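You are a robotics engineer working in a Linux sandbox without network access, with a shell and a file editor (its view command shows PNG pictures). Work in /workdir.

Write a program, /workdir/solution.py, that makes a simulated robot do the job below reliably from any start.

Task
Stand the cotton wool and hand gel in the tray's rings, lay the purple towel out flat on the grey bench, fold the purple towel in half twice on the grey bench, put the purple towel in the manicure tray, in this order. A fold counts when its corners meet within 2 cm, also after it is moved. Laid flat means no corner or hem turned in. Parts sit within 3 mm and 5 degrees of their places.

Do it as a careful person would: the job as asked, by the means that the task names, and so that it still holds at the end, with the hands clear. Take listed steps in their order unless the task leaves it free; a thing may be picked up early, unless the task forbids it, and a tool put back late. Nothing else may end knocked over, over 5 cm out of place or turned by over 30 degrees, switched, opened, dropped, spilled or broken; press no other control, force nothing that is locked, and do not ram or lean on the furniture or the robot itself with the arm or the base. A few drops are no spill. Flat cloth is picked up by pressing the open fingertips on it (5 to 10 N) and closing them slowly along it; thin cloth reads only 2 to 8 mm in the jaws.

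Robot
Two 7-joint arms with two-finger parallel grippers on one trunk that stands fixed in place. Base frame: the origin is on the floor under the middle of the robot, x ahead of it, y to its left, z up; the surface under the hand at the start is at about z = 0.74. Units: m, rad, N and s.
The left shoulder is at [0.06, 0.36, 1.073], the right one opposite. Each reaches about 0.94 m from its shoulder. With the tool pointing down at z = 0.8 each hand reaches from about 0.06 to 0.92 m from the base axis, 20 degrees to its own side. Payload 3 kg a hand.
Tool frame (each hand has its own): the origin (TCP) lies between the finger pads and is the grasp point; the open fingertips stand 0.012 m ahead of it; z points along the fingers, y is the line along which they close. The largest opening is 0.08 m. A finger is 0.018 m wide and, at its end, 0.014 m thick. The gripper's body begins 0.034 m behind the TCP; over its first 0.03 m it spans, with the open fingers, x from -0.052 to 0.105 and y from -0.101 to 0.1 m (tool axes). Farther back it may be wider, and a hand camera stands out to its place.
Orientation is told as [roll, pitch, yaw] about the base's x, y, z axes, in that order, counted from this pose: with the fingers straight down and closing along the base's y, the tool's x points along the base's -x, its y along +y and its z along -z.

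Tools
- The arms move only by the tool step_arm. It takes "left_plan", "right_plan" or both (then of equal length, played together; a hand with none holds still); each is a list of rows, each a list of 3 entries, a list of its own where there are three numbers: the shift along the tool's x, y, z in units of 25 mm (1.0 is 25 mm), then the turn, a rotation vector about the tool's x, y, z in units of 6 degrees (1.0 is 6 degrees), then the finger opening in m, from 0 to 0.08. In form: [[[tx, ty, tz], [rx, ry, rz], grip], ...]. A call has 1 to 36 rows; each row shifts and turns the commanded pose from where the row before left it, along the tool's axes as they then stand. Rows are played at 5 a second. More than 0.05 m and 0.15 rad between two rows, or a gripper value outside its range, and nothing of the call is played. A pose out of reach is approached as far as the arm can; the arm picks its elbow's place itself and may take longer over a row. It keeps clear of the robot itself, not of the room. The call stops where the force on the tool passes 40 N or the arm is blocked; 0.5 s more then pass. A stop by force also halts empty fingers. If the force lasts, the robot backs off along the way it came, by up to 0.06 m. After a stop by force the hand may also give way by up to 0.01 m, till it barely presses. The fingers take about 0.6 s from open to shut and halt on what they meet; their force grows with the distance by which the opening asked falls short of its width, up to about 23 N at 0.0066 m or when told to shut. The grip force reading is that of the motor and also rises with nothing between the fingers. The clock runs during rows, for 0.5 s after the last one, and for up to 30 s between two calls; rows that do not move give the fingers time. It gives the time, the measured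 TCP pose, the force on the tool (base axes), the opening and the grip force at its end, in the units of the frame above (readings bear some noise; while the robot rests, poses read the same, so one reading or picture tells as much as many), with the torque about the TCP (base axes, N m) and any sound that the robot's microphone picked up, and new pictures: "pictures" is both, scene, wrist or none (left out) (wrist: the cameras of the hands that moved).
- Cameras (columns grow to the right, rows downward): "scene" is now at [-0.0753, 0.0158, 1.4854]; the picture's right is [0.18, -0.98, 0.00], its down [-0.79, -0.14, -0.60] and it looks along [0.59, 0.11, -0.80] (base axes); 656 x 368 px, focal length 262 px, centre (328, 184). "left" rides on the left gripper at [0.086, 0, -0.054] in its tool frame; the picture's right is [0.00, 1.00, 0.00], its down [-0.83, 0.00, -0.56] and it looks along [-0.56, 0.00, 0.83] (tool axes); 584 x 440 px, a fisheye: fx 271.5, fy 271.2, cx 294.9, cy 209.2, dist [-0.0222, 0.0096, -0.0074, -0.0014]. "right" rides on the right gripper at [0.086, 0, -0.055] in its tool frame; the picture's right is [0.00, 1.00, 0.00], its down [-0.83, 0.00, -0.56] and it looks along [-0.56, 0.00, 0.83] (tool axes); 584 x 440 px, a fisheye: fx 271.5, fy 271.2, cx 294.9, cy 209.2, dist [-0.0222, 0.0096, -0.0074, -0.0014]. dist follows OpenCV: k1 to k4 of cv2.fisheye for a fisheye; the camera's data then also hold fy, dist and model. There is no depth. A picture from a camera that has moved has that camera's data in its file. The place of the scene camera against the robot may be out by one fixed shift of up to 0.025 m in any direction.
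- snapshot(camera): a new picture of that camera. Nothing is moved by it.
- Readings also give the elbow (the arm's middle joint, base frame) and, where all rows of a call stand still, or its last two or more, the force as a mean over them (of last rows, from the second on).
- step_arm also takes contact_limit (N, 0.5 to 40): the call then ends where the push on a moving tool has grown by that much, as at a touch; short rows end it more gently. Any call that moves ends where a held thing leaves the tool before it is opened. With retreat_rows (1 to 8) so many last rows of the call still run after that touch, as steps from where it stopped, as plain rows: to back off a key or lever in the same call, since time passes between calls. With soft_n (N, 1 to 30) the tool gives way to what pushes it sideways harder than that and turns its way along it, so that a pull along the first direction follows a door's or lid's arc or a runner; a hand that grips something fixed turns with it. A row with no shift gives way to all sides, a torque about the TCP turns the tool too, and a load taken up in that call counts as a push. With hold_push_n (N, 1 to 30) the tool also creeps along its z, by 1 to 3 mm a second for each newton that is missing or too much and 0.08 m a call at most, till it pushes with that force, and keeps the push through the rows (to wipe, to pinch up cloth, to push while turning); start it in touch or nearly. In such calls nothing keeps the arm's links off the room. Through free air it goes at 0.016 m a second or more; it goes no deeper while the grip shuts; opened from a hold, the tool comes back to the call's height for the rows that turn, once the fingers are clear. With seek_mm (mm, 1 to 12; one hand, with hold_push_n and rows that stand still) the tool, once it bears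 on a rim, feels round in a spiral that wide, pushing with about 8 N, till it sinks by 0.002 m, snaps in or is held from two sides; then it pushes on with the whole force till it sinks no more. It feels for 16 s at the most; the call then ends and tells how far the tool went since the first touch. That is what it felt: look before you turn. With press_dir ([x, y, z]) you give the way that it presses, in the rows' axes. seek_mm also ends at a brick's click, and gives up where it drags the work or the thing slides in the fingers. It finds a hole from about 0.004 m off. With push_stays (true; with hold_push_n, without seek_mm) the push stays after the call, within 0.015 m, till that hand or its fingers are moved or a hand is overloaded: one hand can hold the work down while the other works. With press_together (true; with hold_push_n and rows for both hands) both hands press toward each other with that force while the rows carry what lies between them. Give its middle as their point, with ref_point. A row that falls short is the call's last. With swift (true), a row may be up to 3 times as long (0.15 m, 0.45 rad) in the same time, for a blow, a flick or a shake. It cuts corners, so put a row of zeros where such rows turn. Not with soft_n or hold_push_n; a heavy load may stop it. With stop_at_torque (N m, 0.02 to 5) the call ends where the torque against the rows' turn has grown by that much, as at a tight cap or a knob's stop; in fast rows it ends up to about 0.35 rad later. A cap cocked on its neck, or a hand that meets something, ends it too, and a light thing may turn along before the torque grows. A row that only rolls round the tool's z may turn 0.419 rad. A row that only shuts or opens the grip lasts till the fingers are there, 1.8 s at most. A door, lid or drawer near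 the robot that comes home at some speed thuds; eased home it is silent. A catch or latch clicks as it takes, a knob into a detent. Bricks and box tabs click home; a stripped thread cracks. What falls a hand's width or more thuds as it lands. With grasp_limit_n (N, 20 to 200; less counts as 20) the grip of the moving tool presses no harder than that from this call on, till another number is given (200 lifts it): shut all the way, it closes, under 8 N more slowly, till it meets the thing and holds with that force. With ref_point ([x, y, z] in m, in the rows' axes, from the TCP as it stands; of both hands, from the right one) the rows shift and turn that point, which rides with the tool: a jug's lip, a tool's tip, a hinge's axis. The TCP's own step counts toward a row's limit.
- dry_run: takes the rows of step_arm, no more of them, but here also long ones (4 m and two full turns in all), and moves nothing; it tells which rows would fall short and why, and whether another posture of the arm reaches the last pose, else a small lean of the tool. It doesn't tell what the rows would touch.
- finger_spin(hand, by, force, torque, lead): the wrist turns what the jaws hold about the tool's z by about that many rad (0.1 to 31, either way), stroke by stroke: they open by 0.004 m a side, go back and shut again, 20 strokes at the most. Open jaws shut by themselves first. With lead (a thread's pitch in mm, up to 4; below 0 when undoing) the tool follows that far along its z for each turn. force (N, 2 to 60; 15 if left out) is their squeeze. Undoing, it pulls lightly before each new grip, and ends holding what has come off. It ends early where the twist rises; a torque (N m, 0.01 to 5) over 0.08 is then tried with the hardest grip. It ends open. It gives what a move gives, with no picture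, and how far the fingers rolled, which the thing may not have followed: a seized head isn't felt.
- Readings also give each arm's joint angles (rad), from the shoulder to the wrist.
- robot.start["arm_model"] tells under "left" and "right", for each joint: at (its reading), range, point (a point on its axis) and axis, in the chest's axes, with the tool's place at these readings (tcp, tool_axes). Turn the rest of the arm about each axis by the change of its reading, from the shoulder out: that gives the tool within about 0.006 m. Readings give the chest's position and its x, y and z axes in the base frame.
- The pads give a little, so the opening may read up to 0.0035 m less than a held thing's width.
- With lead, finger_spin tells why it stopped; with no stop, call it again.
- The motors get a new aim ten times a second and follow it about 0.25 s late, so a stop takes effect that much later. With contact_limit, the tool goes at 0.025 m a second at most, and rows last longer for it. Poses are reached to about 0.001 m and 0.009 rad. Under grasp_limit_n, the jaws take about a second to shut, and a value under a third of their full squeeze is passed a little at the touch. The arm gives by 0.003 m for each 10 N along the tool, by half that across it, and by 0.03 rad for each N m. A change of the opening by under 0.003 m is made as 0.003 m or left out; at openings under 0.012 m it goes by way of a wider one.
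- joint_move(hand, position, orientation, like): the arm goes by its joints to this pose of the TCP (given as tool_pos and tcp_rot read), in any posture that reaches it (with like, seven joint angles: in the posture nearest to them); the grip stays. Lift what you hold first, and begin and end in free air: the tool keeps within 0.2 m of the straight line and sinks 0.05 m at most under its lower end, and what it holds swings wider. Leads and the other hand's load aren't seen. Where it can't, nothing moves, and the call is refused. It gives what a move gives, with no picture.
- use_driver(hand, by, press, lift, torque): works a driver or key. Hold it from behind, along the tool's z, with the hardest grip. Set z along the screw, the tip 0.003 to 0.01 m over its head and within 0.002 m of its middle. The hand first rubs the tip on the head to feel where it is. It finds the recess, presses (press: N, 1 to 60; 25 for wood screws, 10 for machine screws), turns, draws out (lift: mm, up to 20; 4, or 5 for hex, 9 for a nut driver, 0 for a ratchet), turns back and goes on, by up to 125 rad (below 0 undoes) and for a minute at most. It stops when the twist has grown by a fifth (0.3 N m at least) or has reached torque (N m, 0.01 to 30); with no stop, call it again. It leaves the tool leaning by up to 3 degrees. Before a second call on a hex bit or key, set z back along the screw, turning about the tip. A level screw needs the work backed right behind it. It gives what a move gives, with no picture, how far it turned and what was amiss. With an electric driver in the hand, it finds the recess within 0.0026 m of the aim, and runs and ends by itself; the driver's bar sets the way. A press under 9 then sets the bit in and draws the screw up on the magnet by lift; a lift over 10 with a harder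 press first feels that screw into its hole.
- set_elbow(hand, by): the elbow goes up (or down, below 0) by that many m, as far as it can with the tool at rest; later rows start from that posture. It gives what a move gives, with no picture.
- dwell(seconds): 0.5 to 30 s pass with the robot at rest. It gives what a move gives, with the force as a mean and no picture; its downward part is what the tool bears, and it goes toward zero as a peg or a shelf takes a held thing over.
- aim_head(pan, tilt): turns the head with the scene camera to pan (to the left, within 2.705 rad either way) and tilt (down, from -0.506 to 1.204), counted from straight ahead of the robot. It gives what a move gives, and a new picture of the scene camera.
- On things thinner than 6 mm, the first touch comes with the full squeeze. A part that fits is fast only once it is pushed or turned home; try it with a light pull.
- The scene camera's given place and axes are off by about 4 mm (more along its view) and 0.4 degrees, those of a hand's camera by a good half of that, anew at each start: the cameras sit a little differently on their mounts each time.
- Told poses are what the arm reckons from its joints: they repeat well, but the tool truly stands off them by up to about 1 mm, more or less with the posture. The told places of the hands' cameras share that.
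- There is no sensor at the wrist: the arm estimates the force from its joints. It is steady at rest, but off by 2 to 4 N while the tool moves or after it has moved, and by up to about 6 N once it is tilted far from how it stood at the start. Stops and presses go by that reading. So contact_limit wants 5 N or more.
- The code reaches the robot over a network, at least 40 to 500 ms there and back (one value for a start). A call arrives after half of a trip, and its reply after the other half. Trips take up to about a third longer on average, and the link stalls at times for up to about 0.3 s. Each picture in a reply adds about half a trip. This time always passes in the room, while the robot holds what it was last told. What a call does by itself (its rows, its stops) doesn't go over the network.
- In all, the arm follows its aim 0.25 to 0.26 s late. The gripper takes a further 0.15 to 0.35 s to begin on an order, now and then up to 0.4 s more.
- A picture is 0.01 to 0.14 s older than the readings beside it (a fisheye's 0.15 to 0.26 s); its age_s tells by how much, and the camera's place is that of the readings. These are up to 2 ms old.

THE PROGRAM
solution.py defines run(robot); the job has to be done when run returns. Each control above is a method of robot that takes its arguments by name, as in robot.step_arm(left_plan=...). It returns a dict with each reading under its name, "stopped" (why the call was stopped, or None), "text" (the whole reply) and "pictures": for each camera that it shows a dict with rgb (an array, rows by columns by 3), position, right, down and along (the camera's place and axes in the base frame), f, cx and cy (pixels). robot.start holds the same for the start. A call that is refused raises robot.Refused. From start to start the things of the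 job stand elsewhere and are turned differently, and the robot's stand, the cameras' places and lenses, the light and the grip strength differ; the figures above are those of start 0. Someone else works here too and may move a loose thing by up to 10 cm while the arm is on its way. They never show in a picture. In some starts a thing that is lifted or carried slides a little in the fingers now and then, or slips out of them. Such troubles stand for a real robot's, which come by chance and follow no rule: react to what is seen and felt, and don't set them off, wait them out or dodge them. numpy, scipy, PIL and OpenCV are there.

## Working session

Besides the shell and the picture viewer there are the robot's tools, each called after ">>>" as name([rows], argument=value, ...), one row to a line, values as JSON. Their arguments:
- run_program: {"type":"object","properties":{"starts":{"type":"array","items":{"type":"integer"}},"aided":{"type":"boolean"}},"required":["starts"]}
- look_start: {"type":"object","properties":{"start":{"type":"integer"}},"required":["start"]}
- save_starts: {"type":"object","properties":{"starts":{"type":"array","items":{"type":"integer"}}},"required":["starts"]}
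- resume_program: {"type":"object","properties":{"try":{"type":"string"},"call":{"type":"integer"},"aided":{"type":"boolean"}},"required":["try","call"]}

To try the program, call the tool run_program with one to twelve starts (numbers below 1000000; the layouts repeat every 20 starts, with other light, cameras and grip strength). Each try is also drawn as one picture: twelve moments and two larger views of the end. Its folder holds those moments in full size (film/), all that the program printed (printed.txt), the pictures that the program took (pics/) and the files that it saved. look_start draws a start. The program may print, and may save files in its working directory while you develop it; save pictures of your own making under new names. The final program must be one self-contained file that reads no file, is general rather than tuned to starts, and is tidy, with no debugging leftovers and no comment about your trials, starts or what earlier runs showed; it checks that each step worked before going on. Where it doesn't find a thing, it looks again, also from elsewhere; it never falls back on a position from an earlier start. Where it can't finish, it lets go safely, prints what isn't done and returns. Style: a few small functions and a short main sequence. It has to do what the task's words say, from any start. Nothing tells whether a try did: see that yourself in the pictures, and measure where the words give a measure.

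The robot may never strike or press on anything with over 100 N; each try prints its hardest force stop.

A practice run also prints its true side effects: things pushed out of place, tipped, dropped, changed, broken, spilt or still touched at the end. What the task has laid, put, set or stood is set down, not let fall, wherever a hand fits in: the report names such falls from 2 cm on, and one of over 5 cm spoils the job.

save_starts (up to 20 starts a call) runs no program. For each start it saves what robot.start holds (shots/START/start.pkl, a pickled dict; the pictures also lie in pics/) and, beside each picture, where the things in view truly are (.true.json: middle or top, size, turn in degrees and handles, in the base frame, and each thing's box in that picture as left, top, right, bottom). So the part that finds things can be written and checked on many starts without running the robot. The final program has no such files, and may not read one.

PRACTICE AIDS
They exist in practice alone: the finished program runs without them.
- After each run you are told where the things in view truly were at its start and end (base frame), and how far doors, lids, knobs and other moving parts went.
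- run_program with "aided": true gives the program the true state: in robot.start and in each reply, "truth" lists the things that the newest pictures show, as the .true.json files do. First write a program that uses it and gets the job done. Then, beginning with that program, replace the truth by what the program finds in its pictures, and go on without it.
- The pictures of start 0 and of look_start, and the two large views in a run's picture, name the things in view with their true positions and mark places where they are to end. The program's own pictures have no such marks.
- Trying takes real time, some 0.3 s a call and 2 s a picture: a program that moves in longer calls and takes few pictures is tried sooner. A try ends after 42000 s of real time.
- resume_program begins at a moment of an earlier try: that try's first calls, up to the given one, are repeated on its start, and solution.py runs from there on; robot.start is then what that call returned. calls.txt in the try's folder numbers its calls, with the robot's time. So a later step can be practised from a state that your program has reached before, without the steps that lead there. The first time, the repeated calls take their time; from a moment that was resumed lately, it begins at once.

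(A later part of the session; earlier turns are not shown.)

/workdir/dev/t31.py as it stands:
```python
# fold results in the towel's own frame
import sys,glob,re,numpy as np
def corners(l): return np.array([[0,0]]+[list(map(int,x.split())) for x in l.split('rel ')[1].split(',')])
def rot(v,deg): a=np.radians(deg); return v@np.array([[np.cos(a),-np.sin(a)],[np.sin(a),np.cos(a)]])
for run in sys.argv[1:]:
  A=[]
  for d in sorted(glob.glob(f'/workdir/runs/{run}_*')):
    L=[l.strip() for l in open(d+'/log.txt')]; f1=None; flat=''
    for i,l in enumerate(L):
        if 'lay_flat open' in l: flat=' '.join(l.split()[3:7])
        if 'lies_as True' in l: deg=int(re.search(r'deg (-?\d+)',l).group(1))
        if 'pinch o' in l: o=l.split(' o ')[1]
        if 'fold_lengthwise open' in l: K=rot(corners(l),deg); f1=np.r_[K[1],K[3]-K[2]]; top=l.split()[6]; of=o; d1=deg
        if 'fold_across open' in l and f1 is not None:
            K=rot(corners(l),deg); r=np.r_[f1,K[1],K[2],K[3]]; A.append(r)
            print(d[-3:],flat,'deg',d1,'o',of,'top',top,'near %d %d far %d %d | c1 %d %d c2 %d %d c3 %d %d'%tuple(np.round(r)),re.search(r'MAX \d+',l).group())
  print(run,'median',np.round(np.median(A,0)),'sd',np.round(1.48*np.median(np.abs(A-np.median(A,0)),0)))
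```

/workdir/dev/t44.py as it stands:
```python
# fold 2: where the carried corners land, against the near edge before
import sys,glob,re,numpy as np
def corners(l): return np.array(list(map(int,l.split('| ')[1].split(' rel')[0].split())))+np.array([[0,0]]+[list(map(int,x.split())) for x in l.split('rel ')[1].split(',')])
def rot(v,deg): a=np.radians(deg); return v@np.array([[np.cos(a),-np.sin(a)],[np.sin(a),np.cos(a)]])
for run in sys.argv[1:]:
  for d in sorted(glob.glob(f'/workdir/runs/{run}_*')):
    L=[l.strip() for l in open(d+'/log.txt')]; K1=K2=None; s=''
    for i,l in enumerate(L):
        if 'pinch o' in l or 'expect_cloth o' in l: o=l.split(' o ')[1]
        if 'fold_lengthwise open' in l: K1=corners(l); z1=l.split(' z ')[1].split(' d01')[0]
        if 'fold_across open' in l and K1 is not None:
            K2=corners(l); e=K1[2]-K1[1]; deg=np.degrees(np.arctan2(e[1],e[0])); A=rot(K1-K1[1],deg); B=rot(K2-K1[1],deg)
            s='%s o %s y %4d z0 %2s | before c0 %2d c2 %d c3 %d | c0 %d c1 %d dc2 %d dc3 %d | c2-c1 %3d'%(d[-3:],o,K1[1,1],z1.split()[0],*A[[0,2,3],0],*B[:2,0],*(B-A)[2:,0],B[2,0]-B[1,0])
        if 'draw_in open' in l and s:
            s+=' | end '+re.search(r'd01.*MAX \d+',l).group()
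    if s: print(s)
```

```bash
cd /workdir; ls runs | tail -15; wc -l dev/p*.py; cat dev/p1_geo.py dev/p2_arms.py
```

```text
032_start285
032_start290
032_start294
033_start297
033_start298
033_start299
033_start300
033_start301
033_start302
033_start303
033_start304
033_start305
033_start306
033_start307
033_start314
  100 dev/p1_geo.py
   87 dev/p2_arms.py
  176 dev/p3_see.py
  216 dev/p4_stand.py
  224 dev/p5_towel.py
   47 dev/p6_main.py
   26 dev/pk.py
  876 total
"""Stands the cotton wool and the hand gel in the tray's rings, then lays the towel out, folds it twice and stows it.

Places are in the base frame, in metres. Points with two numbers lie in the plane of the bench.
"""
from collections import namedtuple
from contextlib import suppress
from itertools import permutations, takewhile

import cv2
import numpy as np
from scipy.interpolate import interp1d
from scipy.ndimage import gaussian_filter1d, maximum_filter1d
from scipy.optimize import least_squares
from scipy.spatial.transform import Rotation

# The robot
HANDS = ("left", "right")
SHOULDER = {"left": np.array([0.06, 0.36, 1.073]), "right": np.array([0.06, -0.36, 1.073])}
MID_YAW = {"left": np.radians(-50), "right": np.radians(75)}
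PARKED = {"left": ([0.48, 0.36, 0.96], -0.6), "right": ([0.48, -0.48, 1.0], 1.2)}
CAMERA = np.array([0.086, 0.0, -0.054])
PAD = np.array([-0.0013, 0.046, 0.0054])
FINGERTIP, OPEN, SHUT = 0.012, 0.08, 0.0
X, Y, UP = np.array([1.0, 0.0]), np.array([0.0, 1.0]), np.array([0.0, 0.0, 1.0])

# The things. A Band is the coloured part of a round thing: its radius and the heights of its ends over the foot.
Band = namedtuple("Band", "colour radius low high")
Thing = namedtuple("Thing", "name colour height hold band ring ring_place")
JAR = Thing("cotton wool", "gold", 0.068, 0.042,
            Band("shiny gold", 0.026, 0.054, 0.068), Band("thin gold", 0.031, 0.0, 0.014), (-0.101, 0.06))
GEL = Thing("hand gel", "blue", 0.088, 0.059,
            Band("blue", 0.016, 0.0, 0.068), Band("thin gold", 0.022, 0.0, 0.014), (-0.101, -0.06))
BENCH, BENCH_FRONT, TRAY_FLOOR, TRAY_RIM = 0.74, 0.27, 0.744, 0.76
TRAY_SIZE, WELL_SIZE, WELL_PLACE = np.array([0.29, 0.33]), np.array([0.192, 0.32]), (0.043, 0.0)
TOWEL_LENGTH, TOWEL_WIDTH = 0.435, 0.274
CLEAR = 0.86  # with the tool this high, the fingers pass over all that stands on the bench


class Setback(Exception):
    """Something didn't go as meant: let go, look again and try anew."""


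# ---------------------------------------------------------------- geometry

def unit(v):
    return np.asarray(v, float) / np.linalg.norm(v)


def left_of(v):
    return np.array([-v[1], v[0]])


def heading(v):
    return np.arctan2(v[1], v[0])


def toward(angle):
    return np.array([np.cos(angle), np.sin(angle)])


def distance(a, b):
    return np.linalg.norm(np.subtract(a[:2], b[:2]))


def at(p, z):
    return np.array([p[0], p[1], z])


def axes(yaw=0.0, pitch=0.0, roll=0.0):
    """The tool's axes, as columns."""
    return Rotation.from_euler("xyz", [roll, pitch, yaw]).as_matrix() @ np.diag([-1.0, 1.0, -1.0])


def leaned(R, way, angle):
    """The axes R, tipped so that the fingers point by that angle toward way."""
    return Rotation.from_rotvec(np.cross(-UP, at(unit(way[:2]), 0)) * angle).as_matrix() @ R


def jaws_along(way, near_yaw):
    """Fingers down and closing along way: of the two yaws that do so, the one nearer to near_yaw."""
    return axes((heading(way) - near_yaw) % np.pi + near_yaw - np.pi / 2)


def nearer_hand(p):
    return min(HANDS, key=lambda hand: distance(p, SHOULDER[hand]))


def stretch(hand, p, R):
    """How far the wrist is from the shoulder at this pose."""
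    out = at(p - SHOULDER[hand], 0)
    out = unit(out - R[:, 2] * (out @ R[:, 2]))
    return np.linalg.norm(p - 0.207 * R[:, 2] - 0.088 * out - SHOULDER[hand])


def reachable(hand, p, R, way=None, least=0.245):
    """The pose at p that leans least from R, to or from way, and leaves the elbow within its range."""
    way = p - SHOULDER[hand] if way is None else way
    options = [leaned(R, way, sign * angle) for angle in np.arange(0, 0.71, 0.025) for sign in (1, -1)]
    return p, min(options, key=lambda S: max(0, least - stretch(hand, p, S), stretch(hand, p, S) - 0.705))


# ---------------------------------------------------------------- the arms

def split_yaw(hand, R):
    """The yaw of R, within that hand's range, and the lean that is left."""
    yaw = (heading(R[:, 1]) - MID_YAW[hand] + np.pi / 2) % (2 * np.pi) + MID_YAW[hand] - np.pi
    return yaw, Rotation.from_matrix(axes(yaw).T @ R).as_rotvec()


class Arms:
    """The robot with its latest readings. A pose is (place, axes, grip); what is None or left out stays as it was."""

    def __init__(self, robot):
        self.robot, self.now = robot, robot.start
        self.grip = dict.fromkeys(HANDS, OPEN)
        self.grey, self.mount = {}, {}

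    def pos(self, hand):
        return np.array(self.now[hand + "_tool_pos"])

    def rot(self, hand):
        return axes(*self.now[hand + "_tcp_rot"][::-1])

    def opening(self, hand):
        return self.now[hand + "_opening"]

    def picture(self, hand):
        """The hand's latest picture. The first one, of mostly bare bench, serves to calibrate its camera."""
        cam = self.now["pictures"][hand]
        if hand not in self.grey:
            self.grey[hand], self.mount[hand] = commonest_tint(cam), mount_error(cam, self.pos(hand), self.rot(hand))
        return dict(cam, grey=self.grey[hand], position=cam["position"] + self.rot(hand) @ self.mount[hand])

    def rows(self, hand, poses):
        p, R, rows = self.pos(hand), self.rot(hand), []
        for q, S, grip in poses:
            turn = Rotation.from_matrix(R.T @ S).as_rotvec()
            rows.append([(R.T @ (q - p) / 0.025).tolist(), (turn / np.radians(6)).tolist(), float(grip)])
            p, R = q, S
        return rows

    def play(self, paths, harmless=None, **options):
        """Plays a pose a row. Gives whether it was stopped, as it may be by a contact limit or for a harmless reason."""
        for i in range(0, max(map(len, paths.values())), 36):
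            part = {hand: path[i:i + 36] for hand, path in paths.items()}
            self.now = self.robot.step_arm(**{h + "_plan": self.rows(h, part[h]) for h in part}, **options)
            self.grip.update({hand: path[-1][2] for hand, path in part.items()})
            if self.now["stopped"] and ("contact_limit" in options or harmless and harmless in self.now["stopped"]):
                return True
            if self.now["stopped"] or any(np.linalg.norm(self.pos(h) - part[h][-1][0]) > 0.025 for h in part):
                raise Setback(self.now["stopped"] or "a pose is out of reach")
        return False

    def move(self, goals, speed=0.23, ease=1, rest=0, **options):
        """Takes the hands through their lists of poses, in step, then rests for some rows."""
        marks, grips = {}, {}
        for hand, poses in goals.items():
            way = [(self.pos(hand), self.rot(hand), self.grip[hand])]
            for pose in poses:
                way.append([old if new is None else new for old, new in zip(way[-1], (*pose, None, None))])
            marks[hand] = np.array([np.hstack([p, *split_yaw(hand, R)]) for p, R, _ in way])
            grips[hand] = [grip for _, _, grip in way]
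        steps = np.diff(list(marks.values()), axis=1)
        shift, turn = np.linalg.norm(steps[..., :3], axis=2), np.abs(steps[..., 3]) + np.linalg.norm(steps[..., 4:], axis=2)
        ends = np.r_[0, np.cumsum(np.maximum(shift * 5 / speed, turn / 0.135).max(0) + 1e-3)]
        count = int(np.ceil(ends[-1]))
        times = np.cumsum(np.convolve(np.ones(count), np.ones(ease) / ease)) / count * ends[-1]
        times = np.r_[times, [ends[-1]] * rest] - 1e-9
        paths = {hand: [(row[:3], axes(row[3]) @ Rotation.from_rotvec(row[4:]).as_matrix(), grips[hand][leg])
                        for row, leg in zip(interp1d(ends, marks[hand], axis=0)(times), np.searchsorted(ends, times))]
                 for hand in goals}
        return self.play(paths, **options)

    def travel(self, goals, **options):
        """Takes the hands up, over and down to one pose each. A hand without one is parked."""
        ways = {}
        for hand, (place, yaw) in PARKED.items():
            p, R, *grip = goals.get(hand, (np.array(place), axes(yaw)))
            up, over = (at(q, max(q[2], CLEAR)) for q in (self.pos(hand), p))
            ways[hand] = [reachable(hand, up, self.rot(hand)), (*reachable(hand, over, R), *grip), (p, R)]
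        self.move(ways, **options)

    def look(self, hand, eye, yaw=0.0, pitch=0.4):
        """A picture from the hand's camera at eye."""
        R = axes(yaw, pitch)
        self.travel({hand: (*reachable(hand, eye - R @ CAMERA, R), OPEN)}, rest=2, pictures="wrist")
        return self.picture(hand)
```

```bash
cd /workdir; cat dev/p5_towel.py dev/p6_main.py
```

```text
# ---------------------------------------------------------------- the towel

ON_ONE_LAYER, ON_TWO_LAYERS, ON_FOUR_LAYERS = 0.0025, 0.0065, 0.0075  # heights at which fingertips press on the towel
ARC = np.radians([20, 50, 90, 125, 150, 168])


def towel_in(cam, near, z):
    seen = patches(cam, "purple", near, z)
    if not seen or area(seen[0]) < 0.008:
        raise Setback("the towel is not to be seen")
    return evenly(seen[0])


def look_at_towel(arms, near, z):
    """The towel's outline, from over its middle, with the fingers out of the way."""
    aim = near
    for offset in np.tile(VANTAGES[::-1], (2, 1)):
        hand = nearer_hand(aim)
        side = np.sign(MID_YAW[hand])
        cam = arms.look(hand, at(aim + 0.025 * side * Y, BENCH + 0.33), side * np.pi / 2)
        try:
            outline = towel_in(cam, aim, z)
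            if distance(box(outline)[0], aim) < 0.035:
                return outline
            aim = box(outline)[0]
        except Setback:
            aim = near + offset
    raise Setback("the towel is not to be seen")


def look_at_stack(arms, near, way):
    """The folded towel's crease end, the way from there to its corners, and its size."""
    cam = arms.look("left", at(near - 0.15 * way, BENCH + 0.225), heading(way), 0.0)
    middle, way, size = box(towel_in(cam, near, BENCH + 0.013), way)
    return middle - way * size[0] / 2, way, size


def free_lane(arms, tray, near):
    """The y at which to lay the towel out: between the tray and what stands to the towel's right."""
    cam = arms.look("right", at(near, BENCH + 0.38))
    left = tray.middle[1] - np.abs(tray.way[::-1]) @ TRAY_SIZE / 2
    others = [outline[:, 1].max() for outline in patches(cam, "vivid", near, BENCH, 0.45)
              if outline[:, 1].max() < near[1] - 0.1 and 0.3 < outline[:, 0].mean() < 0.85]
    return (left + max([left - 0.5, *others])) / 2 + 0.03


def pinch(arms, grips, span, least=0.0012):
    """Presses the open fingertips on the cloth, closes them slowly along it and checks that they hold some.

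    A grip is the point at which the tips are to meet, the tool's axes, and the way in which one finger
    sweeps up to the other; with no such way, both close in alike.
    """
    def pose(hand, opening, rise=0.0):
        point, R, sweep = grips[hand]
        return point - sweep * opening / 2 - FINGERTIP * R[:, 2] + rise * UP, R, opening * (opening > 0.0141)

    closing = [*np.linspace(span, 0.005, round(span / 0.01) + 2)[1:], 0.005, 0.005]
    arms.travel({hand: pose(hand, span, 0.03) for hand in grips})
    arms.move({hand: [pose(hand, span)] for hand in grips}, speed=0.05)
    for _ in range(3):  # a call ends if the cloth loses touch with a finger: close on from there
        rest = [opening for opening in closing if opening <= max(0.005, *map(arms.opening, grips))]
        if not arms.play({hand: [pose(hand, opening) for opening in rest] for hand in grips}, "left the tool"):
            break
    arms.play({hand: [pose(hand, 0.005, rise) for rise in (0.0015, 0.003, 0.003)] for hand in grips})
    if min(map(arms.opening, grips)) < least:
        raise Setback("the towel is not in the fingers")


def edge_grip(point, inward, near_yaw):
    """The grip that sweeps one layer's edge inward, up to that point."""
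    return at(point, BENCH + ON_ONE_LAYER), jaws_along(inward, near_yaw), at(inward, 0)


def hem_corners(outline, favour):
    """The two corners, left one first, that look most like the ends of a short hem; at best one on the favoured side."""
    def doubt(pair):
        run = (pair[1].index - pair[0].index) % len(outline) * 0.001
        return abs(run - TOWEL_WIDTH) / 0.015 + sum(
            max(0, np.degrees(c.angle) - 88) / 4 + max(0, c.blunt - 0.003) / 0.001 - c.tip @ favour / 0.2 for c in pair)

    pairs = [pair for pair in permutations(corners_of(outline), 2) if abs(pair[0].tip[1] - pair[1].tip[1]) > 0.15]
    if not pairs:
        raise Setback("no hem of the towel is to be seen")
    first, second = min(pairs, key=doubt)
    ends = [(first.tip, first.fore, first.back), (second.tip, second.back, second.fore)]
    return sorted(ends, key=lambda end: -end[0][1])


def lay_flat(arms, corners, lane):
    """Lifts the towel by two corners till it hangs free, and lays it down taut, away from the robot."""
    grips = {}
    for hand, (tip, hem, side) in zip(HANDS, corners):
        inward = left_of(hem) * np.sign(left_of(hem) @ side)
        grips[hand] = edge_grip(tip + 0.016 * hem + 0.03 * inward, inward, MID_YAW[hand])
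    pinch(arms, grips, 0.04)

    def together(way, half=0.119, **options):
        arms.move({hand: [reachable(hand, np.array([x, lane + y, z]), jaws_along(X, MID_YAW[hand]), X, 0.26)
                          for x, z in way] for hand, y in zip(HANDS, (half, -half))}, **options)

    together([(0.44, 0.88), (0.38, 1.05), (0.27, 1.2)], 0.113, speed=0.17, ease=5, rest=5)
    together([(0.285, 1.175), (0.345, 1.13), (0.43, 1.08), (0.52, 1.0), (0.61, 0.88), (0.675, 0.79), (0.70, 0.77),
              (0.725, 0.765)], 0.117, speed=0.15, ease=3)
    arms.move({hand: [(None, None, 0.035)] for hand in HANDS})
    together([(0.76, 0.766), (0.775, 0.79), (0.72, 0.88)], speed=0.1)


def arc(start, end, z, squash):
    """Points on a flattened half circle from start over to end, so that the cloth stays slack."""
    middle, half = (start + end) / 2, (end - start) / 2
    return [at(middle - half * k * np.cos(a), z + np.linalg.norm(half) * k * np.sin(a)) for a, k in zip(ARC, squash)]


def fold_lengthwise(arms, outline):
    """Takes the two right corners over to the left ones, left hand near and right hand far, the edge between taut."""
    tips = [corner.tip for corner in corners_of(outline)]
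    near_left, near_right, far_right, far_left = (min(tips, key=lambda tip: distance(tip, p)) for p in rectangle(outline))
    along = unit(far_left + far_right - near_left - near_right)
    over = left_of(along)
    starts = {"left": near_right + 0.018 * along + 0.042 * over, "right": far_right - 0.018 * along + 0.042 * over}
    ends = {"left": near_left + 0.031 * along - 0.0475 * over, "right": far_left - 0.009 * along - 0.034 * over}
    taut = {"left": ends["left"] - 0.004 * along, "right": ends["right"] + 0.004 * along}
    grips = {"left": edge_grip(starts["left"], over, 0), "right": edge_grip(starts["right"], over, np.pi)}

    def pose(hand, p, grip=None):
        return *reachable(hand, p, grips[hand][1], along, 0.24), grip

    arms.move({"left": [([0.38, near_right[1] + 0.3, 0.9], axes(-0.5)), (at(starts["left"], CLEAR), grips["left"][1])],
               "right": [(at(starts["right"], 0.9), axes(2.4)), (at(starts["right"], CLEAR), grips["right"][1])]})
    pinch(arms, grips, 0.052)
    arms.move({hand: [pose(hand, p) for p in arc(starts[hand], taut[hand], 0.76, (0.97, 0.92, 0.9, 0.94, 0.98, 1))]
               + [pose(hand, at(end, 0.767))] for hand, end in ends.items()}, speed=0.12, ease=2)
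    arms.play({hand: [pose(hand, at(end + over * (opening - 0.004) / 2, 0.767), opening)
                      for opening in (0.016, 0.028, 0.04, 0.05, 0.05, 0.05)] for hand, end in ends.items()})
    brush = [(0.023, 0.773, 0.05), (0.068, 0.773, 0.03), (0.072, 0.8, 0.03), (0.02, 0.88, 0.03)]
    arms.move({hand: [pose(hand, at(end + s * over, z), grip) for s, z, grip in brush] for hand, end in ends.items()}, speed=0.08)


def fold_across(arms, outline):
    """Takes the strip's near end over to its far end."""
    _, near_crease, far_crease, _ = rectangle(outline)
    along = unit(far_crease - near_crease)
    line = near_crease + 0.092 * left_of(along)
    ahead, aside = ((outline - line) @ way for way in (along, left_of(along)))
    edge = line + ahead[np.abs(aside) < 0.01].min() * along
    start, end = edge + 0.04 * along, edge + (TOWEL_LENGTH - 0.047) * along
    hand = nearer_hand(end)
    R = jaws_along(along, MID_YAW[hand])
    pinch(arms, {hand: (at(start, BENCH + ON_TWO_LAYERS), leaned(R, along, 0.1), at(along, 0.1))}, 0.048, 0.005)
    way = zip([*arc(start, end, 0.765, (0.95, 0.87, 0.88, 0.94, 0.98, 1)), at(end, 0.778)], (0.1, 0.08, 0.04, 0, 0, 0, 0))
    arms.move({hand: [reachable(hand, p, leaned(R, along, lean), X, 0.24) for p, lean in way]}, speed=0.14, ease=2)
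    arms.move({hand: [(at(end + 0.012 * along, 0.778), R, 0.04)]}, speed=0.02, rest=1)
    brush = [(0.07, 0.778), (0.082, 0.803), (0.02, 0.9)]
    arms.move({hand: [reachable(hand, at(end + s * along, z), R, X) for s, z in brush]}, speed=0.08)


def slide_stack(arms, crease, way, tray, goal, outward):
    """Presses on the folded towel beside the tray and slides it, turning it first, till its crease end lies at goal."""
    hold = next((s for s in np.arange(0.05, 0.18, 0.01) if not tray.covers(crease + s * way, 0.025)), 0.18)

    def pose(crease, way, z=0.767):
        return reachable("left", at(crease + hold * way, z), axes(heading(way)), way, 0.26)

    arms.travel({"left": (*pose(crease, way, 0.81), OPEN)})
    arms.move({"left": [pose(crease, way)]}, speed=0.06)
    if way @ outward < 0.8:
        arms.move({"left": [pose(crease, outward)]}, speed=0.1, ease=3)
        way = outward
    out = outward * max(0.0, (goal - crease) @ outward)
    arms.move({"left": [pose(crease + 0.8 * out, unit(way + outward)), pose(0.7 * (crease + out) + 0.3 * goal, outward),
                        pose(goal, outward)]}, speed=0.1, ease=2)
    arms.move({"left": [pose(goal, outward, 0.82)]}, speed=0.1)


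def draw_in(arms, crease, way, tray, outward):
    """Pleats all four layers near the crease end, draws the towel over the rim into the well and smooths the pleat out."""
    well, yaw = tray.place(WELL_PLACE), -np.pi / 2 - tray.way[0]
    point = crease + 0.066 * way + 0.005 * left_of(way)
    pinch(arms, {"left": (at(point, tray.floor_at(point) + ON_FOUR_LAYERS), jaws_along(way, yaw), 0)}, OPEN, 0.012)

    def pose(s, z, grip=None):
        return *reachable("left", at(well + s * outward, z), jaws_along(outward, yaw), outward), grip

    start = (point - well) @ outward
    way_in = [(start - 0.008, 0.8), (start - 0.03, 0.825), (-0.01, 0.812), (-0.04, 0.8), (-0.025, 0.78), (-0.02, 0.769)]
    arms.move({"left": [pose(*mark) for mark in way_in]}, speed=0.07, ease=2)
    arms.play({"left": [pose(-0.011 - opening / 2, 0.769, opening) for opening in [*np.linspace(0.018, OPEN, 9)[1:], OPEN, OPEN]]})
    arms.move({"left": [pose(-0.053, 0.81), pose(-0.05, 0.9)]}, speed=0.08)


def stow(arms, near, tray):
    """Slides the folded towel to the end of the tray's well and draws it in."""
    way = X
    for _ in range(8):
        try:
            tray = survey(arms, tray.middle)[0]
            outward = left_of(tray.way) * np.sign(left_of(tray.way) @ (X - Y))
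            goal = tray.place(WELL_PLACE) + (TRAY_SIZE[1] / 2 + 0.022) * outward
            crease, way, size = look_at_stack(arms, near, way)
            near = crease + way * size[0] / 2
            if tray.covers(near, 0) and tray.covers(crease + way * size[0], 0.01):
                return size
            if tray.covers(crease + 0.13 * way, 0) or distance(crease, goal) < 0.015 and way @ outward > 0.99:
                draw_in(arms, crease, way, tray, outward)
                near = tray.place(WELL_PLACE)
            else:
                slide_stack(arms, crease, way, tray, goal, outward)
                near, way = goal + 0.11 * outward, outward
        except Setback:
            let_go(arms)
    raise Setback("the towel could not be drawn into the tray")


def lies_as(outline, length, width, slack):
    """Whether the outline is a sharp-cornered rectangle of that size, with its length pointing away from the robot."""
    _, along, size = box(outline)
    if along @ X < 0.95 or np.abs(size - [length, width]).max() > 2 * slack:
        return False
    corners = rectangle(outline)
    sides = np.linalg.norm(corners - np.roll(corners, 1, axis=0), axis=1)
    blunt = max(np.linalg.norm(outline - corner, axis=1).min() for corner in corners)
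    return np.abs(sides - [length, width] * 2).max() < slack and blunt < 0.7 * slack


# ---------------------------------------------------------------- the job

def fold_towel(arms, tray):
    """Does the step that the towel's shape calls for, till it lies folded twice. Gives its middle."""
    near = rough_place(arms, "right", "purple")
    lane, stage = free_lane(arms, tray, near), 0
    shapes = [(TOWEL_LENGTH, TOWEL_WIDTH, 0.013), (TOWEL_LENGTH, TOWEL_WIDTH / 2, 0.03), (TOWEL_LENGTH / 2, TOWEL_WIDTH / 2, 0.04)]
    for attempt in range(10):
        try:
            outline = look_at_towel(arms, near, BENCH + 0.004 + 0.003 * max(0, stage - 1))
            while stage and not lies_as(outline, *shapes[stage - 1]):
                stage -= 1
            near = box(outline)[0]
            if stage == 0:
                lay_flat(arms, hem_corners(outline, X if attempt % 2 else -X), lane)
                near = np.array([0.54, lane])
            elif stage == 1:
                fold_lengthwise(arms, outline)
                near = near + TOWEL_WIDTH / 4 * Y
            elif stage == 2:
                fold_across(arms, outline)
                near = near + TOWEL_LENGTH / 4 * X
            else:
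                return near
            stage += 1
        except Setback:
            let_go(arms)
    raise Setback("the towel did not come to lie as it should")


def run(robot):
    arms = Arms(robot)
    left = ["stand the things in their rings", "lay out and fold the towel", "put the towel in the tray"]
    try:
        tray = stand_things(arms)
        left.pop(0)
        near = fold_towel(arms, tray)
        left.pop(0)
        if np.any(stow(arms, near, tray) > [0.29, 0.18]):
            raise Setback("the towel has come unfolded")
        arms.travel({})
    except (Setback, robot.Refused) as why:
        print(f"Not done: {'; '.join(left)} ({why})")
        with suppress(Setback, robot.Refused):
            let_go(arms)
```

```bash
cd /workdir/dev; python3 t31.py 033; python3 t44.py 033; python3 t45.py 033; echo; python3 t31.py 030; python3 t44.py 030
```

```text
297 open 0.99 top 14 deg 1 o 43 43 top 26 near -11 -8 far 7 -6 | c1 -11 -3 c2 -14 -4 c3 -8 -4 MAX 14
298 open 1.00 top 10 deg -4 o 52 52 top 25 near -13 -10 far 11 -11 | c1 -9 -6 c2 -19 4 c3 -9 -1 MAX 19
299 open 0.99 top 10 deg -3 o 47 70 top 21 near -9 1 far 2 -2 | c1 -14 3 c2 -10 0 c3 -8 5 MAX 14
300 open 0.99 top 15 deg 0 o 43 43 top 26 near -13 -8 far 10 -9 | c1 -7 -6 c2 -12 -4 c3 -2 -8 MAX 12
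301 open 1.00 top 14 deg 1 o 46 43 top 26 near -9 -8 far 5 -7 | c1 -13 -6 c2 -16 -5 c3 -11 -5 MAX 17
302 open 1.00 top 12 deg -3 o 41 41 top 25 near -11 -6 far 5 -4 | c1 -13 -2 c2 -14 -3 c3 -8 -2 MAX 14
303 open 0.99 top 16 deg 0 o 46 44 top 25 near -14 -6 far 10 -7 | c1 -21 -14 c2 -7 5 c3 4 1 MAX 29
304 open 1.00 top 10 deg -1 o 45 47 top 25 near -10 -9 far 5 -4 | c1 -11 -5 c2 -19 -3 c3 -14 -3 MAX 19
305 open 1.00 top 10 deg -4 o 41 46 top 25 near -15 -8 far 11 -7 | c1 -17 -12 c2 -6 6 c3 4 3 MAX 26
306 open 1.00 top 13 deg 0 o 45 45 top 26 near -11 -8 far 8 -5 | c1 -16 -4 c2 -13 0 c3 -4 -1 MAX 16
307 open 1.00 top 14 deg 0 o 43 47 top 25 near -11 -6 far 9 -7 | c1 -11 -5 c2 -18 -8 c3 -9 -9 MAX 19
314 open 1.00 top 15 deg -1 o 48 49 top 26 near -12 -8 far 10 -3 | c1 -8 -6 c2 -18 -10 c3 -9 -9 MAX 20
033 median [-11.  -8.   8.  -7. -12.  -5. -14.  -3.  -8.  -3.] sd [2. 1. 3. 3. 4. 2. 6. 5. 3. 5.]
297 o 66 y  -35 z0 13 | before c0 11 c2 434 c3 441 | c0 443 c1 432 dc2 -4 dc3 -5 | c2-c1  -3 | end d01 11 d23 1 d03 4 d12 10 MAX 11
298 o 84 y   43 z0 17 | before c0 13 c2 430 c3 440 | c0 441 c1 432 dc2 -8 dc3 -8 | c2-c1 -10 | end d01 8 d23 9 d03 13 d12 13 MAX 20
299 o 74 y   35 z0 15 | before c0  9 c2 432 c3 434 | c0 437 c1 423 dc2 -5 dc3 -5 | c2-c1   4 | end d01 12 d23 3 d03 9 d12 3 MAX 12
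300 o 65 y    5 z0 16 | before c0 13 c2 432 c3 441 | c0 435 c1 428 dc2 -8 dc3 -8 | c2-c1  -4
301 o 82 y   19 z0  9 | before c0  9 c2 434 c3 439 | c0 446 c1 432 dc2 -4 dc3 -4 | c2-c1  -2 | end d01 14 d23 1 d03 12 d12 6 MAX 14
302 o 70 y  -74 z0 15 | before c0 10 c2 434 c3 439 | c0 443 c1 430 dc2 -5 dc3 -4 | c2-c1   0 | end d01 12 d23 1 d03 3 d12 8 MAX 12
303 o 106 y   75 z0 15 | before c0 14 c2 435 c3 444 | c0 438 c1 417 dc2 -2 dc3 -1 | c2-c1  14 | end d01 27 d23 5 d03 2 d12 28 MAX 29
304 o 67 y   24 z0 16 | before c0 10 c2 432 c3 437 | c0 448 c1 437 dc2 -2 dc3 -2 | c2-c1  -7 | end d01 10 d23 1 d03 16 d12 8 MAX 18
305 o 80 y   28 z0 18 | before c0 15 c2 433 c3 443 | c0 430 c1 412 dc2 -9 dc3 -9 | c2-c1  11 | end d01 15 d23 4 d03 11 d12 24 MAX 26
306 o 76 y  -80 z0 15 | before c0 11 c2 435 c3 443 | c0 442 c1 426 dc2 -5 dc3 -4 | c2-c1   3 | end d01 14 d23 1 d03 5 d12 8 MAX 14
307 o 66 y    8 z0 16 | before c0 11 c2 432 c3 441 | c0 445 c1 434 dc2 -4 dc3 -4 | c2-c1  -7 | end d01 10 d23 9 d03 13 d12 8 MAX 18
314 o 76 y  124 z0 11 | before c0 12 c2 432 c3 442 | c0 445 c1 437 dc2 -4 dc3 -5 | c2-c1 -10 | end d01 7 d23 5 d03 14 d12 11 MAX 18
fold2 mean [-13.  -5. -14.  -1.  -6.  -3.] sd [3.9 4.2 4.4 4.5 5.4 4.1]
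end mean [-12.  -2.  -9.  -1.  -6.  -2.] sd [3.8 5.3 7.5 4.8 6.7 4.6]
-2 -2  | 17.8 p90 28 max 32 soft 0.217 | 15.0 p90 23 max 26 soft 0.171 | 17.0 p90 29 max 32 soft 0.202 | 15.3 p90 26 max 31 soft 0.169
-2 0  | 17.7 p90 27 max 31 soft 0.226 | 14.8 p90 21 max 25 soft 0.160 | 17.0 p90 28 max 31 soft 0.201 | 15.2 p90 25 max 30 soft 0.169
-2 2  | 17.9 p90 26 max 30 soft 0.253 | 14.8 p90 21 max 25 soft 0.149 | 17.2 p90 27 max 30 soft 0.212 | 15.4 p90 24 max 28 soft 0.170
0 -2  | 18.7 p90 27 max 30 soft 0.315 | 15.2 p90 22 max 25 soft 0.168 | 17.3 p90 27 max 30 soft 0.258 | 15.5 p90 25 max 30 soft 0.172
0 0  | 18.7 p90 26 max 29 soft 0.332 | 15.2 p90 21 max 25 soft 0.151 | 17.2 p90 26 max 29 soft 0.268 | 15.5 p90 24 max 28 soft 0.171
0 2  | 18.8 p90 25 max 28 soft 0.362 | 15.3 p90 21 max 25 soft 0.151 | 17.2 p90 26 max 28 soft 0.295 | 15.5 p90 23 max 27 soft 0.173
2 -2  | 19.7 p90 25 max 29 soft 0.454 | 15.7 p90 21 max 25 soft 0.168 | 17.7 p90 26 max 29 soft 0.348 | 15.9 p90 24 max 29 soft 0.184
2 0  | 19.7 p90 24 max 27 soft 0.470 | 15.7 p90 21 max 25 soft 0.157 | 17.6 p90 25 max 28 soft 0.372 | 15.8 p90 23 max 27 soft 0.182
2 2  | 19.8 p90 23 max 26 soft 0.491 | 15.9 p90 21 max 25 soft 0.159 | 17.7 p90 24 max 27 soft 0.404 | 16.0 p90 22 max 27 soft 0.186
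4 -2  | 20.8 p90 24 max 27 soft 0.571 | 16.4 p90 21 max 25 soft 0.193 | 18.3 p90 25 max 28 soft 0.443 | 16.5 p90 23 max 28 soft 0.224
4 0  | 20.7 p90 24 max 26 soft 0.578 | 16.5 p90 21 max 25 soft 0.184 | 18.2 p90 24 max 27 soft 0.457 | 16.5 p90 22 max 27 soft 0.217
4 2  | 20.9 p90 25 max 25 soft 0.590 | 16.8 p90 21 max 25 soft 0.193 | 18.3 p90 24 max 27 soft 0.468 | 16.6 p90 20 max 27 soft 0.223
change by the draw
297 [14  3  3  1  6  0] [-13   0 -12   3  -7   0]
298 [ 19  -5  10 -11  10  -6] [ 1  2  3  5 -3  1]
299 [10 -1 -4  3  2  4] [-1 -2  2  0 -1 -1]
300 [12  3  5 -2 10 -5] [ -6  -5 -10   0  -5   1]
301 [16  5  3 -1  5  0] [-6  0 -7  7 -5 -1]
302 [14  2  1  1  6  0] [-10   0 -10   2  -5  -1]
303 [  7  -5 -14 -19  11  -4] [-3  0 -4 -3 -6  1]
304 [19  2  8 -2  5  0] [-1  1  0  4 -3  0]
305 [  6  -6 -12 -17  10  -3] [-13  -1  -8   3  -6   1]
306 [13  0 -3 -4  9 -1] [-7  0 -5  5 -8  1]
307 [19  7  7  3  9 -2] [-1 -2  1 -4 -1 -3]
314 [18  9 10  3  9  1] [-3  1 -2  4 -4  0]

240 open 1.00 top 15 deg -1 o 41 46 top 26 near -12 -8 far 6 -5 | c1 -11 -10 c2 -18 -8 c3 -11 -8 MAX 19
241 open 1.00 top 8 deg 0 o 46 42 top 25 near -13 -3 far 2 -2 | c1 -14 3 c2 -8 0 c3 -6 2 MAX 14
242 open 1.00 top 13 deg -3 o 43 43 top 26 near -15 -8 far 9 -8 | c1 -16 -10 c2 -6 6 c3 3 2 MAX 21
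243 open 1.00 top 12 deg -5 o 44 48 top 25 near -10 -5 far 4 -8 | c1 -14 -7 c2 -15 -2 c3 -12 -3 MAX 15
244 open 0.99 top 15 deg 0 o 43 46 top 25 near -12 -4 far 2 -4 | c1 -13 0 c2 -9 1 c3 -6 1 MAX 13
245 open 1.00 top 9 deg 1 o 44 42 top 25 near -13 -8 far 5 -12 | c1 -10 -3 c2 -14 0 c3 -8 -6 MAX 14
246 open 1.00 top 13 deg 4 o 41 82 top 26 near -9 -4 far 3 -1 | c1 -15 -1 c2 -16 -8 c3 -13 -4 MAX 17
247 open 1.00 top 12 deg -4 o 46 45 top 20 near -13 5 far -1 -3 | c1 -7 9 c2 -7 4 c3 -8 3 MAX 11
248 open 1.00 top 13 deg -4 o 45 48 top 27 near -12 -8 far 7 -10 | c1 -7 -8 c2 -7 -8 c3 1 -11 MAX 11
249 open 1.00 top 11 deg -4 o 44 44 top 24 near -12 -3 far 1 -4 | c1 -14 -1 c2 -11 -2 c3 -10 -2 MAX 14
250 open 1.00 top 16 deg 1 o 47 47 top 26 near -11 -7 far 5 -9 | c1 -10 0 c2 -18 -3 c3 -14 -6 MAX 18
251 open 1.00 top 14 deg 0 o 43 43 top 26 near -13 -12 far 8 -11 | c1 -9 -7 c2 -18 -1 c3 -9 -6 MAX 18
030 median [-12.  -6.   4.  -6. -12.  -2. -12.  -1.  -9.  -3.] sd [1. 3. 3. 4. 3. 7. 7. 3. 4. 5.]
240 o 68 y    8 z0 11 | before c0 11 c2 436 c3 442 | c0 447 c1 437 dc2 -6 dc3 -5 | c2-c1  -7 | end d01 14 d23 4 d03 11 d12 3 MAX 14
241 o 68 y   38 z0  8 | before c0 13 c2 434 c3 436 | c0 435 c1 421 dc2 -6 dc3 -6 | c2-c1   5 | end d01 17 d23 2 d03 7 d12 10 MAX 17
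242 o 81 y  -78 z0 17 | before c0 14 c2 433 c3 442 | c0 435 c1 419 dc2 -3 dc3 -4 | c2-c1   9 | end d01 13 d23 5 d03 5 d12 13 MAX 15
243 o 68 y   92 z0 18 | before c0  9 c2 433 c3 436 | c0 441 c1 427 dc2 -7 dc3 -7 | c2-c1  -1 | end d01 13 d23 1 d03 15 d12 4 MAX 15
244 o 72 y   17 z0 17 | before c0 12 c2 437 c3 439 | c0 440 c1 427 dc2 -5 dc3 -4 | c2-c1   4 | end d01 13 d23 1 d03 5 d12 8 MAX 13
245 o 66 y   -3 z0 16 | before c0 13 c2 433 c3 437 | c0 442 c1 432 dc2 -4 dc3 -3 | c2-c1  -3 | end d01 11 d23 5 d03 6 d12 4 MAX 11
246 o 77 y -101 z0  9 | before c0  9 c2 433 c3 436 | c0 441 c1 426 dc2 -7 dc3 -8 | c2-c1   0 | end d01 16 d23 2 d03 13 d12 9 MAX 16
247 o 72 y   41 z0 18 | before c0 13 c2 430 c3 429 | c0 433 c1 426 dc2 -4 dc3 -4 | c2-c1   0 | end d01 16 d23 2 d03 6 d12 7 MAX 16
248 o 70 y   51 z0 16 | before c0 12 c2 429 c3 436 | c0 432 c1 424 dc2 -4 dc3 -3 | c2-c1   0 | end d01 13 d23 2 d03 9 d12 9 MAX 13
249 o 70 y   38 z0 19 | before c0 11 c2 434 c3 435 | c0 441 c1 427 dc2 -4 dc3 -4 | c2-c1   3 | end d01 14 d23 1 d03 6 d12 7 MAX 14
250 o 82 y    6 z0 15 | before c0 11 c2 432 c3 437 | c0 443 c1 433 dc2 -6 dc3 -7 | c2-c1  -8 | end d01 8 d23 2 d03 17 d12 10 MAX 17
251 o 74 y   15 z0 14 | before c0 13 c2 435 c3 442 | c0 445 c1 436 dc2 -7 dc3 -6 | c2-c1  -8 | end d01 12 d23 11 d03 5 d12 6 MAX 14
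```

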